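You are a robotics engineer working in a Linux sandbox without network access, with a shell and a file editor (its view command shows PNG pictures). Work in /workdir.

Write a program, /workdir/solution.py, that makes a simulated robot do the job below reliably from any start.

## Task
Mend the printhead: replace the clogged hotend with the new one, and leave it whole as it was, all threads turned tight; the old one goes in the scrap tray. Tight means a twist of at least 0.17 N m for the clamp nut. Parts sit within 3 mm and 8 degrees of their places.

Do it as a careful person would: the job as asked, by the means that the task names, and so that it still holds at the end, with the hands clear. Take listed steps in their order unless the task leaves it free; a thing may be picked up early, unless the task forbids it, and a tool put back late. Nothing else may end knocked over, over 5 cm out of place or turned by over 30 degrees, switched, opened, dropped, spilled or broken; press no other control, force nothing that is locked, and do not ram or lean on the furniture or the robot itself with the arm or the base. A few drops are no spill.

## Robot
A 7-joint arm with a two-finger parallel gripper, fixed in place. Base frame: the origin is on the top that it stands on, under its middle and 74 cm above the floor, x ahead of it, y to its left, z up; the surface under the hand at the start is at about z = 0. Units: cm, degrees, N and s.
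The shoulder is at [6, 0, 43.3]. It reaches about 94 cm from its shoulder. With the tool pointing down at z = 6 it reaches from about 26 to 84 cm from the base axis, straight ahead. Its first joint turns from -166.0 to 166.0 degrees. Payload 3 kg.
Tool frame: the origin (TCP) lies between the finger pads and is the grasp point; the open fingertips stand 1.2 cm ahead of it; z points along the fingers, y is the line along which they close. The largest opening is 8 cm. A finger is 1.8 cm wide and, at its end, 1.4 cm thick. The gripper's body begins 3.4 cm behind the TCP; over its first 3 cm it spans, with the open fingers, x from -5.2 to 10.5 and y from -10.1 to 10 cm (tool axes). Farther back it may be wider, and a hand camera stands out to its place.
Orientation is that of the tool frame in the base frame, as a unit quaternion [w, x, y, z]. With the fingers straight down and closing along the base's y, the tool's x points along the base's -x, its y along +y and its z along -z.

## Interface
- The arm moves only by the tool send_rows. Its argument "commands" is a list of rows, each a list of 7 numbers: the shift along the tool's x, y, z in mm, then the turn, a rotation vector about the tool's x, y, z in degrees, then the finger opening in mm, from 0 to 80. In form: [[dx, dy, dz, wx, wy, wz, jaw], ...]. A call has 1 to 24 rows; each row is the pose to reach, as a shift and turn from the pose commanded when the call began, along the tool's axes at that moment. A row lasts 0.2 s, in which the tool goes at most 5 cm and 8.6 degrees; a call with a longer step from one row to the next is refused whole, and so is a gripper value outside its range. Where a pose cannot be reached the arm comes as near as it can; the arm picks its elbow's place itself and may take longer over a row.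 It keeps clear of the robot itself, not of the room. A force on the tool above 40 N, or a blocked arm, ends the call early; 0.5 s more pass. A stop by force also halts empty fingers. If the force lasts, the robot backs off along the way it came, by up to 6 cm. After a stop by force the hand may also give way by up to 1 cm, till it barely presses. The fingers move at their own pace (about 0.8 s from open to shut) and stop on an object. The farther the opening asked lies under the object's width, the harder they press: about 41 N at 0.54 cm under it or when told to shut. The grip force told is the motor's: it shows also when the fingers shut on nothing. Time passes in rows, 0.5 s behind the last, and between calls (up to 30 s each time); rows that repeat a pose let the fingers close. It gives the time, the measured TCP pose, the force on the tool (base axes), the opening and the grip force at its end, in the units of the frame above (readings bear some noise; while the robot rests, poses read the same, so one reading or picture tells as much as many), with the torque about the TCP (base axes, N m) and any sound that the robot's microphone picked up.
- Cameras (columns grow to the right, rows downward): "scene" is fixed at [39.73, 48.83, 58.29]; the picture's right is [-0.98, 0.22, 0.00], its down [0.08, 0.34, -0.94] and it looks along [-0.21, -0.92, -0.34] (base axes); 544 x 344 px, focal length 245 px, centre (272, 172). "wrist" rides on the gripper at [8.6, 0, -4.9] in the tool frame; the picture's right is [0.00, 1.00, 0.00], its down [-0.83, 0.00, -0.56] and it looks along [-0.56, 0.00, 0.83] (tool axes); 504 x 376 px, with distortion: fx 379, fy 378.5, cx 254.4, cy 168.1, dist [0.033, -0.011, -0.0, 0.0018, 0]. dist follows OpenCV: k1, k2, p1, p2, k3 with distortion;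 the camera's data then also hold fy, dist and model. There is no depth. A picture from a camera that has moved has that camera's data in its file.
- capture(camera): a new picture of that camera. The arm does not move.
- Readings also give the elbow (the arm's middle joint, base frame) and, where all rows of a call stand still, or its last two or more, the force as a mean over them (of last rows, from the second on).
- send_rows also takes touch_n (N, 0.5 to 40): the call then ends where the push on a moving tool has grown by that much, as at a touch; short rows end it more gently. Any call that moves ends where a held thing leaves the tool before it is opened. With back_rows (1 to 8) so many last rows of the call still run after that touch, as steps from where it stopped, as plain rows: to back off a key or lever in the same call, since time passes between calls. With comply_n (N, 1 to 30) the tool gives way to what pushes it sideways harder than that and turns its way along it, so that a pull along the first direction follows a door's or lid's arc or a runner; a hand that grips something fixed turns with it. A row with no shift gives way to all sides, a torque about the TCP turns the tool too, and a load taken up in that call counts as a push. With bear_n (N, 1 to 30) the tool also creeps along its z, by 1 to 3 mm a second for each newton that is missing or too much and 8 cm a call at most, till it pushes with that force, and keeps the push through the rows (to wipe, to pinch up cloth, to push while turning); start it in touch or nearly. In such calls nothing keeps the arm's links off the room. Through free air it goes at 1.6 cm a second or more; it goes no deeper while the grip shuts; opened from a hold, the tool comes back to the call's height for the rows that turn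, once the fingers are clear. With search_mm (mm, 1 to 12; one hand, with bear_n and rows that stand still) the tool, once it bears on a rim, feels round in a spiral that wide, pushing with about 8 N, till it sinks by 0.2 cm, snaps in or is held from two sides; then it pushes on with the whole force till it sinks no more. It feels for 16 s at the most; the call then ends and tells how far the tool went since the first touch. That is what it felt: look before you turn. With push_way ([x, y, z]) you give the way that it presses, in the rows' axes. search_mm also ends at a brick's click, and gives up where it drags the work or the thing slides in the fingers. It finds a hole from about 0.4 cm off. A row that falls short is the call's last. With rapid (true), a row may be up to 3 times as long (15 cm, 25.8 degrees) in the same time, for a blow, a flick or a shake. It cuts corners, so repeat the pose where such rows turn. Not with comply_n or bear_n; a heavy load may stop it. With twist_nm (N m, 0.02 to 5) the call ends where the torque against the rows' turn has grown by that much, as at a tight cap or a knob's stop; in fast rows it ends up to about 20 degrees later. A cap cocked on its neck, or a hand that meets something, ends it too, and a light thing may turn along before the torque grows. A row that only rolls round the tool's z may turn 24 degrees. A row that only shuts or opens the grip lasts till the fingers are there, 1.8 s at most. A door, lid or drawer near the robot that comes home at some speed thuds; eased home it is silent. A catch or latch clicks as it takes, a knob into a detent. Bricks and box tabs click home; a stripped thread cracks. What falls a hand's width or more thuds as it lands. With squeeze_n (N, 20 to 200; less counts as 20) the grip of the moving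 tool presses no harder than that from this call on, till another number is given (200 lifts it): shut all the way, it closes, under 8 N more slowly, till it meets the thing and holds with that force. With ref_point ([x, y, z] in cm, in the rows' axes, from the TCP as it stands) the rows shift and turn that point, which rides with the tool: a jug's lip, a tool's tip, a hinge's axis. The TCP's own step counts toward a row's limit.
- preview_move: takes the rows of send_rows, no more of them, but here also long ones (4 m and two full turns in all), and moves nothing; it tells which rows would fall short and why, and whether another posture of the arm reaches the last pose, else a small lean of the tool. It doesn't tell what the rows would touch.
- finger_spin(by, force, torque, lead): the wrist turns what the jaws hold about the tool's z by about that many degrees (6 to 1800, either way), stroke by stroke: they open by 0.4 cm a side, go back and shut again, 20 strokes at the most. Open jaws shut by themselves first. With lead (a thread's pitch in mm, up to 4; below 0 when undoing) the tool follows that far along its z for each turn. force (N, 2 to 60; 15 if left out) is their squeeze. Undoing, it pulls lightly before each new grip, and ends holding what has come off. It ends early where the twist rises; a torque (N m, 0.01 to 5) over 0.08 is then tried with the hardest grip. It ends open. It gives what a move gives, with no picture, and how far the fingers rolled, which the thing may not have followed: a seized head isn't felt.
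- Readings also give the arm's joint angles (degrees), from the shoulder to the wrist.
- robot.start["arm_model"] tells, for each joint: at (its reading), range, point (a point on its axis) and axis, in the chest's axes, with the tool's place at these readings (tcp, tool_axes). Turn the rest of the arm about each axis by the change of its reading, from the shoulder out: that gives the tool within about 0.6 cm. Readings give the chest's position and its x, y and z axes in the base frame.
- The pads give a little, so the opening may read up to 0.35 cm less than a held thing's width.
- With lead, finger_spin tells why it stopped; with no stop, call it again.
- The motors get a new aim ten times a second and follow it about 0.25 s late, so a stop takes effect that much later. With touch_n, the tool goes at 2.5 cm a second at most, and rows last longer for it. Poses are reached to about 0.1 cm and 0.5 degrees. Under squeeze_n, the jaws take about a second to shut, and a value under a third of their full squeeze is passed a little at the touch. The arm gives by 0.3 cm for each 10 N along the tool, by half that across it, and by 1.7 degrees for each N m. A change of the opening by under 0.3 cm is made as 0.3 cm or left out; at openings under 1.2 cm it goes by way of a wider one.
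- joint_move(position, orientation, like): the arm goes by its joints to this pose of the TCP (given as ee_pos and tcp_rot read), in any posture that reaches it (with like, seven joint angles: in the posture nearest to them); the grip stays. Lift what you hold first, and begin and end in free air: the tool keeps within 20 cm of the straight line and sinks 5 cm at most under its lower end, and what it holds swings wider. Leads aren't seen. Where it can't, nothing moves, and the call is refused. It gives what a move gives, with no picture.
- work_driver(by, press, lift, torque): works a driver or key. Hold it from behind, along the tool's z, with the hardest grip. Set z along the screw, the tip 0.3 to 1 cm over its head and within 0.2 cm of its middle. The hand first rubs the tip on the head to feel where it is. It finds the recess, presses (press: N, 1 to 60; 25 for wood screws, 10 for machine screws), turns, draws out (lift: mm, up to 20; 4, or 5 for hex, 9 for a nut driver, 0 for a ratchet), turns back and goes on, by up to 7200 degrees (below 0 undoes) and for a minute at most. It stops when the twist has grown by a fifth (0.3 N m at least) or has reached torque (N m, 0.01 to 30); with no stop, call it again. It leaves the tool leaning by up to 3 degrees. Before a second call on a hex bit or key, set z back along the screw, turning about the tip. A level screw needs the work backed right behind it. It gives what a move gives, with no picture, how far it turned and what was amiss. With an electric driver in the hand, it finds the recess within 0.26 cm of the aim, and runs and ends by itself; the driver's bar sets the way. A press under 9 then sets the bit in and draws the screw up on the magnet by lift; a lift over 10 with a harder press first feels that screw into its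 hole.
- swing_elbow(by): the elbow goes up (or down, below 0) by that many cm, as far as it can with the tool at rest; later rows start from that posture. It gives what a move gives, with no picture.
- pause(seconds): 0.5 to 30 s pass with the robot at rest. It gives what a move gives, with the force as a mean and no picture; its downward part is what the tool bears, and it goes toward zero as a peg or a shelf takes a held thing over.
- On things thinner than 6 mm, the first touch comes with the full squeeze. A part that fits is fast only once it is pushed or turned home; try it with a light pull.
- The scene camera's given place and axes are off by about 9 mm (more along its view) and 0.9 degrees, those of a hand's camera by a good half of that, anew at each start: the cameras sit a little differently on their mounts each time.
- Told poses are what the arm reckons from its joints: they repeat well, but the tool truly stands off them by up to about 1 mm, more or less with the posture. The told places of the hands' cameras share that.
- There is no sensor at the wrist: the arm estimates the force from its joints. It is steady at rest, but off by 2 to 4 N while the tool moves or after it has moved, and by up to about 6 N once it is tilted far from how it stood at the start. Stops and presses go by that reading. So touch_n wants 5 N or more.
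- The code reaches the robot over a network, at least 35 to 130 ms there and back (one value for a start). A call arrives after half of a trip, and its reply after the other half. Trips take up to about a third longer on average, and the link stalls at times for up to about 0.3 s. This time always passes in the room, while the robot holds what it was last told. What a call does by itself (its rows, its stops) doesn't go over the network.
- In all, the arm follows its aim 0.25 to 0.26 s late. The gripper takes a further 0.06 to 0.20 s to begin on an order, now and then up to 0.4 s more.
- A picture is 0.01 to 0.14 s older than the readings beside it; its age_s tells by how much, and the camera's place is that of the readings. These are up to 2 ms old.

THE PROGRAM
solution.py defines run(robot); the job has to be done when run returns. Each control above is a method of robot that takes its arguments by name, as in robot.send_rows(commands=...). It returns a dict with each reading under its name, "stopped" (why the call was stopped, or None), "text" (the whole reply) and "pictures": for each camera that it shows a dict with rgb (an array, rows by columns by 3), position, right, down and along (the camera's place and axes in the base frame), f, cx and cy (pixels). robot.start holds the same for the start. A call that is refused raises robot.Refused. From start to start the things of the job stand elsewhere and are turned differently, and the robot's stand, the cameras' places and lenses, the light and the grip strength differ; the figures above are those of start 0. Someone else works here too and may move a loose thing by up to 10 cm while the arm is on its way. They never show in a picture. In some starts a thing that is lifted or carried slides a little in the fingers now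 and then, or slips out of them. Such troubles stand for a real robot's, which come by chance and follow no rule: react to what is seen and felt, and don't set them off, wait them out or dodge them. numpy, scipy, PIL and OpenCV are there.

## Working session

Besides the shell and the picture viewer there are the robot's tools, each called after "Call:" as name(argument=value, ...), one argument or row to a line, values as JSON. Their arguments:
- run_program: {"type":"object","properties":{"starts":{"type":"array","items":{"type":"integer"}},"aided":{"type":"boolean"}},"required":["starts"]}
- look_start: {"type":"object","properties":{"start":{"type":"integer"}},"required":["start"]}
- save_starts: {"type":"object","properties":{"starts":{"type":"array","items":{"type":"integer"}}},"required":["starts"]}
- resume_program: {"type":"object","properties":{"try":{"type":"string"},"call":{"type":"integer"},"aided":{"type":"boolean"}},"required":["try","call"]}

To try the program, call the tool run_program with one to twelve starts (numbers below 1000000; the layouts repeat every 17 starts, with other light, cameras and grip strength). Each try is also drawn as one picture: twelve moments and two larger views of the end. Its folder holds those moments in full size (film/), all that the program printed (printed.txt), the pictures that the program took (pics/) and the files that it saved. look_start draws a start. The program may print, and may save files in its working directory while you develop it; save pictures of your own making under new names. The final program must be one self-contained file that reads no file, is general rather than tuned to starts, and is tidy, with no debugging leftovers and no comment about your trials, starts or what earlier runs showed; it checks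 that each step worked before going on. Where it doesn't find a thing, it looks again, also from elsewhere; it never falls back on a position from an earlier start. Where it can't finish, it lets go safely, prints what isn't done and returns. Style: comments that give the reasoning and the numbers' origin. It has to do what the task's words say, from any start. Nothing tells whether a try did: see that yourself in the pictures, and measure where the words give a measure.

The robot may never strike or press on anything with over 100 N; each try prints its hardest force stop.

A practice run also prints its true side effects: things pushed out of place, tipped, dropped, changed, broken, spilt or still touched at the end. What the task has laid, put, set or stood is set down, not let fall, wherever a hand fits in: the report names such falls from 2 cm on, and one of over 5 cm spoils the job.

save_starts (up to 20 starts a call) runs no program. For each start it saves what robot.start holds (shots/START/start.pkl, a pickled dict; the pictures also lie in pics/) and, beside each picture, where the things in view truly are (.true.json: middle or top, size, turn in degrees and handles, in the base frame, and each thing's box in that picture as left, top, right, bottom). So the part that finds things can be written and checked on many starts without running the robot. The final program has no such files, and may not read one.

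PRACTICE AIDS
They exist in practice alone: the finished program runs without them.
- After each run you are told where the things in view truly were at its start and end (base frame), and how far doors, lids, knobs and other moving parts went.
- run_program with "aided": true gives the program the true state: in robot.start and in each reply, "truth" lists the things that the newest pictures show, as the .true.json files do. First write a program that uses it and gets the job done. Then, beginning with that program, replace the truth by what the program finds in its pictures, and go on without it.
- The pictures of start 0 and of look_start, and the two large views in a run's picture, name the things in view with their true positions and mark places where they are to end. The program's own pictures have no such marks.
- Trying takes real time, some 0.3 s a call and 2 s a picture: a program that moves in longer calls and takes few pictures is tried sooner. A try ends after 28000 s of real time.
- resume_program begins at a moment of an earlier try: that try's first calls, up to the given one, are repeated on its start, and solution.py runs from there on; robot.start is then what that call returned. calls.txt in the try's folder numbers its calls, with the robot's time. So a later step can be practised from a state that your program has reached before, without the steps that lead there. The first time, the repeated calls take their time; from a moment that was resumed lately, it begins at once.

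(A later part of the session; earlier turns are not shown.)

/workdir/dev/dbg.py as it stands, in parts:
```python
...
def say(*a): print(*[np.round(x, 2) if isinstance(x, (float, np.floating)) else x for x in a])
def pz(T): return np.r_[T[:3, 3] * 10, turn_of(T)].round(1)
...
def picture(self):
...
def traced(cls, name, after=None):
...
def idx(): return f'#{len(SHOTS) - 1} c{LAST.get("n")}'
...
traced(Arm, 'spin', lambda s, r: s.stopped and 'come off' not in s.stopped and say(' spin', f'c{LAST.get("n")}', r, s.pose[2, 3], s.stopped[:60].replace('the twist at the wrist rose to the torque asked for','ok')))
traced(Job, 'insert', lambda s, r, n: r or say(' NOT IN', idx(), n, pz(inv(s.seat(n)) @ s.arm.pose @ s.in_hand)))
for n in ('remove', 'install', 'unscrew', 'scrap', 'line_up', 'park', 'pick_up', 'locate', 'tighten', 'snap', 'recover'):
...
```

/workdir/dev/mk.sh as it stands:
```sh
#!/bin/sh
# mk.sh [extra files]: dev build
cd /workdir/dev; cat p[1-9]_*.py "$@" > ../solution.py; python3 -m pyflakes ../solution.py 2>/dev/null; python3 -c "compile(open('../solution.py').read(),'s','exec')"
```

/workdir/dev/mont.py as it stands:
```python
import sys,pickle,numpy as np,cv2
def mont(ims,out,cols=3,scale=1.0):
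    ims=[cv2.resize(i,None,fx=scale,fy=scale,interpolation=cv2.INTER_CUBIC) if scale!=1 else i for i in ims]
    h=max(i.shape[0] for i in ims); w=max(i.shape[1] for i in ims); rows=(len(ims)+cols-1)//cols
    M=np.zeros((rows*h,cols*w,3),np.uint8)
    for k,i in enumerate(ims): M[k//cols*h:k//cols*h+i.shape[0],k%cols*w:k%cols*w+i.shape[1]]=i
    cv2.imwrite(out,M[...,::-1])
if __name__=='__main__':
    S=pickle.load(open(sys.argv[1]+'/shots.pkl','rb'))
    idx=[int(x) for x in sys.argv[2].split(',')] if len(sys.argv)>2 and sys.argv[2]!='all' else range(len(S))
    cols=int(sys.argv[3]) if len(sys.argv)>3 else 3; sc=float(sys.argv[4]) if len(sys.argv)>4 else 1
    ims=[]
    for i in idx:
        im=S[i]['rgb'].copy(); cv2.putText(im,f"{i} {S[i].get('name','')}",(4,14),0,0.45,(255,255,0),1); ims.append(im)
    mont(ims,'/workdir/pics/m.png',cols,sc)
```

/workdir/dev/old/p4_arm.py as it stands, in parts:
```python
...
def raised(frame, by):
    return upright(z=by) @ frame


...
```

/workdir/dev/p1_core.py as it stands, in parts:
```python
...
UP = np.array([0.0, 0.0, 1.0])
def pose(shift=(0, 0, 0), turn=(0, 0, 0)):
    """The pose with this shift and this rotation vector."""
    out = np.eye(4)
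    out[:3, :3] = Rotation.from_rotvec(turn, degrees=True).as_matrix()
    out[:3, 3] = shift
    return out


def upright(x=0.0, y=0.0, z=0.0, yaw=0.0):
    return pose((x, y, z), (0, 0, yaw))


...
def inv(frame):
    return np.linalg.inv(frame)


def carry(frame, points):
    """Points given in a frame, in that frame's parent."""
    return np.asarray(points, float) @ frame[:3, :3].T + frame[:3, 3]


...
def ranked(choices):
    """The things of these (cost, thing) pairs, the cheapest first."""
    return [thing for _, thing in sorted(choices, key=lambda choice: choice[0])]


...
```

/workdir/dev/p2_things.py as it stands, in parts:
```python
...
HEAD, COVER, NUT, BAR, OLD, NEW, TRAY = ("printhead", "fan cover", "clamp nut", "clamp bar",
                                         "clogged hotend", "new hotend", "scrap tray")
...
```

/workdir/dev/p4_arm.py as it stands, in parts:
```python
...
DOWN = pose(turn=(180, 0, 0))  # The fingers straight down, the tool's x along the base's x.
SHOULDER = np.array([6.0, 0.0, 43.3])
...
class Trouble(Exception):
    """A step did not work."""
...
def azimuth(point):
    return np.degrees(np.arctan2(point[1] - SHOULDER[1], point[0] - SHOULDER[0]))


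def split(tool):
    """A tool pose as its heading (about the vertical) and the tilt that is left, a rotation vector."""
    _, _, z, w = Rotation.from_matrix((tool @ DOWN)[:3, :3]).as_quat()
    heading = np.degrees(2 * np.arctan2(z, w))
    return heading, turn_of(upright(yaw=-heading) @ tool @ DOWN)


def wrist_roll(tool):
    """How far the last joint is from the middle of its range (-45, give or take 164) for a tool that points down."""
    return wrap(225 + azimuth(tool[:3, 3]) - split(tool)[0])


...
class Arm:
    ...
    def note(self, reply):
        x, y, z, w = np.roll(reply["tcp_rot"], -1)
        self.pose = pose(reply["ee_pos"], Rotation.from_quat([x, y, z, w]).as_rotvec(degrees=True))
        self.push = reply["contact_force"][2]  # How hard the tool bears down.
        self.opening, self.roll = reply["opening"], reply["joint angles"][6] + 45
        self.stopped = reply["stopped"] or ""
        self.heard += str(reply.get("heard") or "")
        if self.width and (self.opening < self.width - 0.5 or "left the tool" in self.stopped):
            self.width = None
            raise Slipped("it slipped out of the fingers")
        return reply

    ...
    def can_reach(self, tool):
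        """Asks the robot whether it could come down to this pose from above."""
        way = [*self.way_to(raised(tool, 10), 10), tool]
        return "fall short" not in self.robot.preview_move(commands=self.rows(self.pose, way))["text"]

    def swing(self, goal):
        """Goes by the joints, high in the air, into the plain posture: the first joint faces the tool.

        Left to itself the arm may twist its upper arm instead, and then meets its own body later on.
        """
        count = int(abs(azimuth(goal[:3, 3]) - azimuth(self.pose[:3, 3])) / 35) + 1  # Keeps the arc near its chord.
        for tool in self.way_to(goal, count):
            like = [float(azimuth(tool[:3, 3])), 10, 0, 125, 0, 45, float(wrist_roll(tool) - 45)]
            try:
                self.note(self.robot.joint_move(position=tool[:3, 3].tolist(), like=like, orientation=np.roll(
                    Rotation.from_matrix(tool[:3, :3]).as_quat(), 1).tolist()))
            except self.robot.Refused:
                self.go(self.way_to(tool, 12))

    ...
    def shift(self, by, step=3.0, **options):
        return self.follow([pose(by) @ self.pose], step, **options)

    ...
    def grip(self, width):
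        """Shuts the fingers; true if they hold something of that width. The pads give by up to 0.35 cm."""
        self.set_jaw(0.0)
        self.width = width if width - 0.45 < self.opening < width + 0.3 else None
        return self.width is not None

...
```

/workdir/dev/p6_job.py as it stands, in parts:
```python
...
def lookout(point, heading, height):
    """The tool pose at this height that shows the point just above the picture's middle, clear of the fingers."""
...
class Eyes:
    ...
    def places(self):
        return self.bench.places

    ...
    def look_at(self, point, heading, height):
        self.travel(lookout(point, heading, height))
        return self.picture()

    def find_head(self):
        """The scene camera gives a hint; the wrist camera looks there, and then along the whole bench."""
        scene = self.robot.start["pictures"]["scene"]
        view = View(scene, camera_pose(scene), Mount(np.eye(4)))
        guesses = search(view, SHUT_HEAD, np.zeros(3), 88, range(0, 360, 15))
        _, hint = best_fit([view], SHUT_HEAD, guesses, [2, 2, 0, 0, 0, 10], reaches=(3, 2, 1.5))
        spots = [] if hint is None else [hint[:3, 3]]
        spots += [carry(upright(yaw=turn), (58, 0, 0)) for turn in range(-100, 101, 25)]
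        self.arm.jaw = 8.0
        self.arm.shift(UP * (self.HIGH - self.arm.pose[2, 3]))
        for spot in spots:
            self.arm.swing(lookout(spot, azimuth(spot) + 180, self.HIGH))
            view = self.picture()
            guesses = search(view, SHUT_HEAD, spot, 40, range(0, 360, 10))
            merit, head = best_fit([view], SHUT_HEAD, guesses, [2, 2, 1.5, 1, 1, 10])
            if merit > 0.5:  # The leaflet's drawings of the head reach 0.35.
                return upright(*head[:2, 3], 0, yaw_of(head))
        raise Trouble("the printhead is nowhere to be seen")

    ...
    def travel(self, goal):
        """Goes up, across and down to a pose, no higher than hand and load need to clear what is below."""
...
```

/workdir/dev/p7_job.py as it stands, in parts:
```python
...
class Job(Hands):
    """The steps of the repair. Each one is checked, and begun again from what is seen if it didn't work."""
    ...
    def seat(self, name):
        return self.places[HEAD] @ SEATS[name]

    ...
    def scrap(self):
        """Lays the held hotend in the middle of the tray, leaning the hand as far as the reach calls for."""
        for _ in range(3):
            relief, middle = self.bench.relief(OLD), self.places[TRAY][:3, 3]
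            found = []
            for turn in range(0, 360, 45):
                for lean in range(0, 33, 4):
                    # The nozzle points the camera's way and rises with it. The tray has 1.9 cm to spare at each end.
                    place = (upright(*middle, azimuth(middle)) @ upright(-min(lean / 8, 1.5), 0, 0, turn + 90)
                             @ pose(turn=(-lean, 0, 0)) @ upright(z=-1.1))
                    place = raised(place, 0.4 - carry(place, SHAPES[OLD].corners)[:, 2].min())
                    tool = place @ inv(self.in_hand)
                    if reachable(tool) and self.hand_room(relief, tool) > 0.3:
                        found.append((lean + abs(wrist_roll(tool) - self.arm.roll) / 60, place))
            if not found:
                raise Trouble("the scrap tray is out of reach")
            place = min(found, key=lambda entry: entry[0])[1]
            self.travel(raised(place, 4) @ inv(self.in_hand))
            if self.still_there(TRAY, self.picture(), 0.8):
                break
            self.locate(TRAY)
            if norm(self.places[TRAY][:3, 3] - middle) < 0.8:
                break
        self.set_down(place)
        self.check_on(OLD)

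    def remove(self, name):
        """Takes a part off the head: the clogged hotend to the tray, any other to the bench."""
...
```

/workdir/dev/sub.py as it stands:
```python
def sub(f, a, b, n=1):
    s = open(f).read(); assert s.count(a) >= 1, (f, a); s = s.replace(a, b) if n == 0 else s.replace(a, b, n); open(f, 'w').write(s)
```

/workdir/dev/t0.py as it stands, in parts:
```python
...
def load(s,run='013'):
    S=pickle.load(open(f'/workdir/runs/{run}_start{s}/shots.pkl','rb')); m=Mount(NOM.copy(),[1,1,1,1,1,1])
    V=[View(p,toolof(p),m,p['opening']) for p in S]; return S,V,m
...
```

Call:
run_program(
  starts=[51,52,45,47],
)

```text
start 51: the program ran to its end; ended at 721 s after 203 calls; force stops 0; side effects: none; picture: runs/020_start51/film.png
truly, at the start (base frame, cm): new hotend middle [42.4, -30.0, 1.1], turned -142.0 degrees; fan cover middle [55.0, -32.0, 5.1], turned 180.0 degrees; scrap tray top [84.0, -34.0, 0.4], turned 180.0 degrees
truly, at the end (base frame, cm): new hotend middle [54.9, -30.3, 3.3], turned -179.0 degrees; fan cover middle [55.0, -32.0, 5.1], turned 180.0 degrees; clogged hotend middle [82.8, -34.2, 1.5], turned 9.0 degrees; scrap tray top [84.0, -34.0, 0.4], turned 180.0 degrees; printhead leaflet middle [61.9, -54.9, 13.3], turned -173.0 degrees; scrap tray middle [84.0, -34.0, 1.3], turned 180.0 degrees
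survey [ 55.01 -32.01] 179.84 new [12.6 -2.   0.  37.4] tray [ -28.8    2.1    0.  -180. ]
  REACH remove:hotc/scrap/feel [81.99, -32.91, 3.51] [-16.9, 93.6, -12.4, 28.6, -15.0, 41.9, -115.9] ['out of reach, approached as far as the arm can: row 8 (row 8: the arm is stretched; short by 0.3 cm and 0.0 degrees)']
 DOWN remove:hotc #19 c85 0.26
 insert hotn c109 1.03
 insert barc c134 0.04
 insert nutc c154 0.65
 spin c159 198.0 6.63 ok
 insert covf c187 0.49
  HEARD c194 snap 12.7
The new hotend is in, the clamp is tight, the cover is on and the old hotend lies in the tray.
twist [54.7 52.2]

start 52: the program ran to its end; ended at 748 s after 198 calls; force stops 0; side effects: none; picture: runs/020_start52/film.png
truly, at the start (base frame, cm): new hotend middle [21.2, 36.5, 1.1], turned -114.0 degrees; fan cover middle [22.0, 50.0, 5.1], turned -90.0 degrees; clogged hotend middle [20.4, 50.0, 3.3], turned -90.0 degrees; scrap tray top [24.0, 79.0, 0.4], turned -90.0 degrees; printhead leaflet middle [44.3, 42.5, 13.3], turned -100.0 degrees; test cube middle [56.0, 10.0, 1.3], turned -70.0 degrees; test cube middle [53.0, 4.0, 1.3], turned -25.0 degrees; printed pot middle [57.0, -6.0, 3.5], turned -90.0 degrees
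truly, at the end (base frame, cm): new hotend middle [20.4, 50.0, 3.3], turned -90.0 degrees; fan cover middle [22.0, 50.0, 5.1], turned -90.0 degrees; clogged hotend middle [23.8, 77.1, 1.5], turned 168.0 degrees; scrap tray top [24.0, 79.0, 0.4], turned -90.0 degrees; printhead leaflet middle [44.3, 42.5, 13.3], turned -100.0 degrees; scrap tray middle [24.0, 79.0, 1.3], turned -90.0 degrees
survey [22.06 49.99] -89.81 new [ 13.5  -0.8   0.  -24.8] tray [-28.7   2.2   0.  180. ]
 insert hotn c108 -0.02
 insert barc c129 0.05
 insert nutc c147 0.66
 spin c152 184.0 6.7 ok
 insert covf c182 0.13
  HEARD c189 snap 20.3
The new hotend is in, the clamp is tight, the cover is on and the old hotend lies in the tray.
twist [155.   94.6]

start 45: the program ran to its end; ended at 679 s after 198 calls; force stops 0; side effects: none; picture: runs/020_start45/film.png
truly, at the start (base frame, cm): new hotend middle [11.2, -30.4, 1.1], turned 172.0 degrees; fan cover middle [16.3, -47.4, 5.1], turned 135.0 degrees; clogged hotend middle [17.4, -46.2, 3.3], turned 135.0 degrees; scrap tray top [35.4, -69.3, 0.4], turned 135.0 degrees; scrap tray middle [35.4, -69.3, 1.3], turned 135.0 degrees
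truly, at the end (base frame, cm): new hotend middle [17.4, -46.1, 3.3], turned 135.0 degrees; fan cover middle [16.3, -47.4, 5.1], turned 135.0 degrees; clogged hotend middle [35.3, -69.1, 1.5], turned 113.0 degrees; scrap tray top [35.4, -69.3, 0.4], turned 135.0 degrees; printhead leaflet middle [-2.0, -74.3, 13.3], turned 134.0 degrees; scrap tray middle [35.4, -69.3, 1.3], turned 135.0 degrees
survey [ 16.26 -47.32] 135.31 new [15.6 -8.5  0.  37.7] tray [-28.8   2.1   0.    0.4]
  PREVIEW park would fall short: row 6, 7, 8, 9, 10 (row 6: joint 1, 7 at its end (1 is at the shoulder); short by 0.7 cm and 130.0 degrees; anot
  PREVIEW park would fall short: row 6, 7, 8 (row 6: joint 1, 7 at its end (1 is at the shoulder); short by 0.6 cm and 147.0 degrees; another pos
  PREVIEW park would fall short: row 6, 7, 8, 9, 10 (row 6: joint 1, 7 at its end (1 is at the shoulder); short by 0.7 cm and 131.0 degrees; anot
 insert hotn c109 0.83
 insert barc c129 0.04
 insert nutc c147 0.65
 spin c152 135.0 6.65 ok
 insert covf c180 0.14
  HEARD c187 snap 19.8
The new hotend is in, the clamp is tight, the cover is on and the old hotend lies in the tray.
twist [61.9 57.6]

start 47: the program ran to its end; ended at 797 s after 228 calls; force stops 0; side effects: none; picture: runs/020_start47/film.png
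truly, at the start (base frame, cm): new hotend middle [35.8, 24.2, 1.1], turned -80.0 degrees; fan cover middle [32.0, 45.0, 5.1], turned -90.0 degrees; clogged hotend middle [30.4, 45.0, 3.3], turned -90.0 degrees; scrap tray top [34.0, 74.0, 0.4], turned -90.0 degrees; scrap tray middle [34.0, 74.0, 1.3], turned -90.0 degrees
truly, at the end (base frame, cm): new hotend middle [30.4, 45.0, 3.3], turned 0.0 degrees; fan cover middle [32.0, 45.0, 5.1], turned -91.0 degrees; clogged hotend middle [33.9, 72.9, 1.5], turned 159.0 degrees; scrap tray top [34.0, 74.0, 0.4], turned -90.0 degrees; printhead leaflet middle [60.9, 48.5, 13.3], turned -95.0 degrees; scrap tray middle [34.0, 74.0, 1.3], turned -90.0 degrees
survey [32.   44.99] -89.77 new [20.8  3.8  0.   9.5] tray [ -28.7    2.2    0.  -179.9]
 HELD #12 c43 clamp nut hand [-1.2  0.1 -0.8  0.   0.7 -0. ] first [ 0.   0.  -0.8 -0.   0.7 -0. ]
  PREVIEW park would fall short: row 11 (row 11: joint 3, 7 at its end (1 is at the shoulder); short by 5.5 cm and 0.0 degrees; another posture o
  PREVIEW park would fall short: row 11 (row 11: joint 3, 7 at its end (1 is at the shoulder); short by 1.2 cm and 1.0 degrees; another posture o
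  STOP install:hotn/insert:hotn/line_up:hotn c105 [35.45, 32.29, 4.63] [-0.1, -2.9, -0.3] stopped in row 7: the held thing left the tool; the commande
 INSPECT #28 c113 new hotend True 16 [0.57] [13.1  3.5  1.1] up [-0.  0.  1.] foot 0.05
 INSPECT #31 c120 new hotend True 2 [0.61] [13.1  3.5  1.1] up [-0.  0.  1.] foot 0.05
 insert hotn c137 -0.02
 insert barc c158 0.06
 insert nutc c176 0.66
 spin c181 135.0 6.68 ok
 insert covf c209 0.47
  HEARD c216 snap 18.7
The new hotend is in, the clamp is tight, the cover is on and the old hotend lies in the tray.
twist [143.1 105.7]
```

```bash
cd /workdir/dev; python3 - <<'E'
import pickle, numpy as np
from v import *
for r in ('020_start52','020_start47'):
    S=pickle.load(open(f'/workdir/runs/{r}/shots.pkl','rb'))
    print(r)
    for i,p in enumerate(S):
        if i<14 or i%3==0: print(i,p['call'],p['name'][:32].ljust(32),p['tool'][:3,3].round(0),round(wrist_roll(p['tool'])),np.round(p['joints']))
E
python3 - <<'E'
import pickle
d=pickle.load(open('/workdir/shots/0/start.pkl','rb'))
for j in d['arm_model']['joints'] if isinstance(d['arm_model'],dict) and 'joints' in d['arm_model'] else [d['arm_model']]: print(j)
E
```

```text
020_start52
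0 4 survey                           [18. 38. 38.] 45 [ 71. -23.   2. 150.   1.  52.  -0.]
1 6 survey                           [ 4. 42. 38.] 138 [ 66. -19.  26. 145.  10.  53.  84.]
2 8 survey                           [20. 50. 20.] 120 [ 58.  20.  16. 133. -11.  29.  82.]
3 10 survey                           [22. 51. 14.] 27 [ 43.  33.  26. 127. -32.  27.   5.]
4 12 survey                           [25. 50. 20.] -65 [ 18.  32.  49. 127. -41.  38. -82.]
5 14 survey                           [25. 50. 38.] -65 [  -9.    9.   80.  124.  -11.   55. -102.]
6 16 survey                           [15. 49. 38.] 34 [ -2. -24.  77. 131.  27.  58. -31.]
7 18 remove:covf/seated:covf          [22. 52. 14.] 27 [-59. -42. 135. 123.  54.  37. -53.]
8 23 remove:covf/close_on:covf        [22. 50.  6.] 27 [-66. -51. 144. 121.  64.  30. -61.]
9 32 remove:covf/park/locate:covf     [ 6. 62. 16.] 45 [-55. -43. 144. 110.  38.  40. -25.]
10 34 remove:nutc/seated:nutc          [23. 49. 14.] 26 [-68. -35. 143. 129.  45.  29. -50.]
11 39 remove:nutc/close_on:nutc        [23. 47.  7.] 25 [-69. -46. 147. 126.  62.  26. -63.]
12 44 remove:nutc/unscrew/close_on:nut [23. 47.  8.] -111 [ -75.  -42.  153.  128.   53.   22. -194.]
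13 53 remove:nutc/park/locate:nutc     [12. 40. 14.] -84 [ -48.  -26.  140.  148.   57.   20. -170.]
15 60 remove:barc/close_on:barc        [23. 50.  6.] 26 [-60. -56. 138. 118.  71.  36. -64.]
18 76 remove:hotc/close_on:hotc        [21. 50.  4.] 118 [-57. -59. 138. 119.  75.  36.  26.]
21 90 remove:hotc/scrap/inspect:hotc   [23. 73. 15.] 32 [-69. -73. 126.  70.  59.  65. -37.]
24 98 install:hotn/pick_up:hotn        [22. 36.  6.] 136 [-61. -44. 144. 140.  86.  24.  29.]
27 112 install:hotn/seated:hotn         [22. 50. 14.] 117 [-52. -45. 129. 126.  61.  39.  32.]
30 121 install:barc/pick_up:barc/close_ [26. 66.  1.] 28 [-80. -73. 146.  78.  50.  45. -42.]
33 133 install:barc/seated:barc         [23. 52. 14.] 27 [-62. -42. 137. 123.  52.  36. -52.]
36 142 install:nutc/pick_up:nutc/close_ [12. 40.  2.] 36 [-58. -49. 155. 134.  88.  19. -74.]
39 161 install:nutc/tighten/close_on:nu [23. 47.  7.] 25 [-69. -47. 147. 125.  63.  27. -63.]
42 173 install:covf/pick_up:covf/close_ [ 6. 62.  4.] 44 [-56. -62. 146. 100.  56.  37. -34.]
45 180 install:covf/insert:covf/line_up [22. 50.  7.] 27 [-65. -49. 143. 122.  62.  31. -59.]
020_start47
0 3 survey                           [27. 35. 38.] 45 [ 58. -20.   1. 148.   0.  52.  -0.]
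1 5 survey                           [15. 37. 38.] 121 [ 56. -28.  21. 153.  12.  54.  67.]
2 7 survey                           [31. 45. 20.] 106 [ 45.  18.  15. 135. -10.  28.  68.]
3 9 survey                           [33. 46. 14.] 14 [ 30.  32.  26. 128. -31.  26.  -9.]
4 11 survey                           [35. 45. 20.] -79 [  7.  31.  48. 128. -40.  36. -96.]
5 13 survey                           [35. 45. 38.] -78 [ -19.    6.   77.  125.   -7.   54. -118.]
6 15 survey                           [26. 43. 38.] 20 [-11. -28.  72. 134.  32.  60. -49.]
7 17 remove:covf/seated:covf          [32. 47. 14.] 15 [-69. -43. 134. 125.  55.  36. -66.]
8 22 remove:covf/close_on:covf        [32. 45.  6.] 15 [-76. -51. 143. 122.  66.  30. -74.]
9 31 remove:covf/park/locate:covf     [16. 57. 16.] 35 [-52. -44. 133. 117.  51.  42. -43.]
10 33 remove:nutc/seated:nutc          [33. 44. 14.] 13 [-69. -42. 133. 127.  57.  36. -70.]
11 38 remove:nutc/close_on:nutc        [33. 42.  7.] 12 [-76. -49. 142. 125.  68.  30. -78.]
12 43 remove:nutc/unscrew/close_on:nut [33. 42.  8.] -108 [ -66.  -56.  130.  125.   76.   41. -202.]
13 54 remove:nutc/park/locate:nutc     [20. 37. 14.] -96 [ -49.  -30.  131.  148.   66.   25. -188.]
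15 61 remove:barc/close_on:barc        [33. 46.  6.] 14 [-65. -63. 130. 118.  79.  44. -79.]
18 77 remove:hotc/close_on:hotc        [31. 45.  4.] 106 [-59. -67. 128. 120.  86.  47.  10.]
21 91 remove:hotc/scrap/inspect:hotc   [32. 69. 15.] 24 [-74. -74. 122.  73.  63.  66. -46.]
24 99 install:hotn/pick_up:hotn        [36. 24.  5.] 73 [-64. -67. 125. 141. 102.  50. -33.]
27 111 install:hotn/recover/inspect:hot [35. 27. 24.] -2 [-27. -11.  74. 156.  21.  29. -62.]
30 118 install:hotn/recover/inspect:hot [36. 32. 13.] 2 [ -1.  28.  38. 144. -53.  21.  -4.]
33 125 install:hotn/pick_up:hotn        [36. 32.  6.] 78 [ 26.  37.  12. 138. -51.   9.  72.]
36 134 install:hotn/insert:hotn/line_up [31. 45.  7.] 106 [ 38.  41.  17. 126. -40.  17.  90.]
39 146 install:barc/pick_up:barc        [30. 32.  4.] 8 [ 19.  40.  20. 139. -80.  13.  23.]
42 155 install:barc/insert:barc/line_up [33. 46.  8.] 14 [ 20.  46.  33. 122. -56.  29.   7.]
45 167 install:nutc/pick_up:nutc        [20. 37.  4.] 24 [ 33.  41.  22. 139. -81.  14.  40.]
48 185 install:nutc/tighten/seated:nutc [33. 44. 14.] 14 [ 45.  28.  12. 132. -16.  21. -20.]
51 198 install:covf/pick_up:covf        [16. 57.  7.] 35 [ 69.  44.   9. 115. -17.  22.   2.]
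54 207 install:covf/insert:covf/line_up [32. 45.  7.] 14 [ 49.  38.   8. 128. -20.  15. -16.]
{'at': [-70.38, -12.09, -0.34, 146.71, -0.13, 45.4, -70.68], 'range': [[-164.0, 164.0], [-99.0, 99.0], [-164.0, 164.0], [6.0, 174.0], [-164.0, 164.0], [-33.0, 179.0], [-209.0, 119.0]], 'point': [[6.0, 0.0, 0.0], [6.0, 0.0, 0.0], [3.78, 6.23, 30.9], [6.44, -1.38, 32.63], [17.41, -32.64, 11.53], [17.41, -32.64, 11.53], [20.32, -40.94, 0.82]], 'axis': [[0.0, 0.0, 1.0], [0.9419, 0.3358, 0.0], [-0.0703, 0.1972, 0.9778], [0.9439, 0.3304, 0.0012], [0.2359, -0.6714, -0.7025], [0.9433, 0.3319, -0.0004], [-0.0005, 0.0002, -1.0]], 'slides': [False, False, False, False, False, False, False], 'tcp': [20.32, -40.94, -9.18], 'tool_axes': [[-1.0, -0.001, 0.0005], [-0.001, 1.0, 0.0002], [-0.0005, 0.0002, -1.0]]}
```

```bash
cd /workdir/dev; python3 - <<'E'
from sub import sub
sub('p4_arm.py','''        self.opening, self.roll = reply["opening"], reply["joint angles"][6] + 45
''','''        self.opening = reply["opening"]
        self.twist, self.roll = abs(reply["joint angles"][2]), reply["joint angles"][6] + 45  # Upper arm and wrist.
''')
sub('p4_arm.py','''        """Goes by the joints, high in the air, into the plain posture: the first joint faces the tool.

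        Left to itself the arm may twist its upper arm instead, and then meets its own body later on.
        """
''','''        """Goes by the joints, high in the air, into the plain posture: the first joint faces the tool.

        In rows the arm may twist its upper arm instead, until it meets its own body or a joint's end.
        """
        self.shift(UP * (goal[2, 3] - self.pose[2, 3]))
''')
sub('p6_job.py','''        self.arm.shift(UP * (self.HIGH - self.arm.pose[2, 3]))
        for spot in spots:
''','''        for spot in spots:
''')
sub('p6_job.py','''        self.travel(lookout(point, heading, height))
        return self.picture()
''','''        goal = lookout(point, heading, height)
        if self.arm.twist > 70 and not self.held:  # 60 cm out the upper arm leans forward, and then stays untwisted.
            out = carry(upright(*SHOULDER[:2], 0, azimuth(goal[:3, 3])), (60, 0, 0))
            self.arm.swing(upright(*out[:2], self.HIGH + 5, split(goal)[0]) @ DOWN)  # The joints' way sags by 5 cm.
        self.travel(goal)
        return self.picture()
''')
sub('p7_job.py','''            if not found:
                raise Trouble("the scrap tray is out of reach")
            place = min(found, key=lambda entry: entry[0])[1]
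''','''            place = next((place for place in ranked(found)
                          if self.arm.can_reach(raised(place, -0.3) @ inv(self.in_hand))), None)
            if place is None:
                raise Trouble("the scrap tray is out of reach")
''')
sub('dbg.py','''traced(Job, 'insert', lambda s, r, n: r or say(' NOT IN', idx(), n, pz(inv(s.seat(n)) @ s.arm.pose @ s.in_hand)))''',
'''traced(Job, 'insert', lambda s, r, n: (r and not LAST.pop('round', 0)) or say(' IN' if r else ' NOT IN', idx(), n, pz(inv(s.seat(n)) @ s.arm.pose @ s.in_hand)))
traced(Arm, 'feel_round', lambda s, r: LAST.update(round=1))
traced(Arm, 'swing', lambda s, r, *a: TAG[1] == 'survey' or say(' SWING', idx(), s.twist))''')
E
grep -h "insert hotn" /workdir/runs/01[67]_*/printed.txt | cut -c1-100; cat /workdir/runs/020_start45/calls.txt | sed -n 20,36p
```

```text
 insert hotn c101 1.07
 insert hotn c104 0.04
 insert hotn c101 0.09
 insert hotn c100 0.01
 insert hotn c135 0.02
 insert hotn c100 0.02
 insert hotn c98 0.0
 insert hotn c109 0.94
 insert hotn c103 0.02
 insert hotn c100 0.01
 insert hotn c96 1.06
 insert hotn c101 -0.02
 insert hotn c100 -0.01
 insert hotn c99 -0.02
20 59.8 s send_rows
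21 61.5 s send_rows
22 61.6 s capture
23 64.0 s send_rows
24 64.8 s preview_move
25 64.8 s preview_move
26 68.8 s send_rows
27 71.4 s send_rows
28 72.5 s send_rows
29 74.3 s send_rows
30 76.3 s send_rows
31 76.3 s capture
32 80.2 s send_rows
33 80.2 s capture
34 82.9 s send_rows
35 83.9 s send_rows
36 86.1 s send_rows
```

```bash
cd /workdir/dev; cat > slip.py <<'E'

# ======================= practice only: opens the jaws in mid-carry, to try the recovery
import zlib
FORCE = {}
_run2 = run
class Dropper:
    def __init__(s, r):
        s._r = r; s.rng = np.random.default_rng(zlib.crc32(np.round(r.start['pictures']['scene']['position'], 2).tobytes()) + SALT)
        s.plan = [PLANS[k] for k in s.rng.choice(len(PLANS), COUNT, replace=False)]; say('plan', s.plan)
    def __getattr__(s, k):
        f = getattr(s._r, k)
        if k != 'send_rows': return f
        def g(**kw):
            rows = kw['commands']; job = JOB[0]
            if len(TAG) > 1 and TAG[1] in s.plan and job.held and TAG[-1] == 'go' and len(rows) > 4 and np.hypot(*rows[-1][:2]) > 40:
                s.plan.remove(TAG[1]); n = int(s.rng.integers(1, len(rows) - 1))
                rows = [list(r) for r in rows[:n + 1]]
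                for r in rows[n - 1:]: r[6] = min(80, 10 * job.grip.width + 25)
                o = f(commands=rows)
                T = inv(job.places[HEAD]) @ pose(o['ee_pos'])
                say('SLIP', TAG[1], 'at', T[:3, 3].round(1), o.get('heard') or '')
                s._r.pause(seconds=0.6)
                return f(commands=[[0, 0, 0, 0, 0, 0, 0]])
            return f(**kw)
        return g
JOB = []
_init = Job.__init__
def init(self, robot): _init(self, robot); JOB.append(self)
Job.__init__ = init
traced(Arm, 'go')
def run(robot): _run2(Dropper(robot))
SALT, COUNT = 0, 2
PLANS = ['remove:covf', 'remove:nutc', 'remove:barc', 'remove:hotc', 'install:hotn', 'install:barc', 'install:nutc', 'install:covf']
E
./mk.sh dbg.py slip.py
```

```text
(no output)
```

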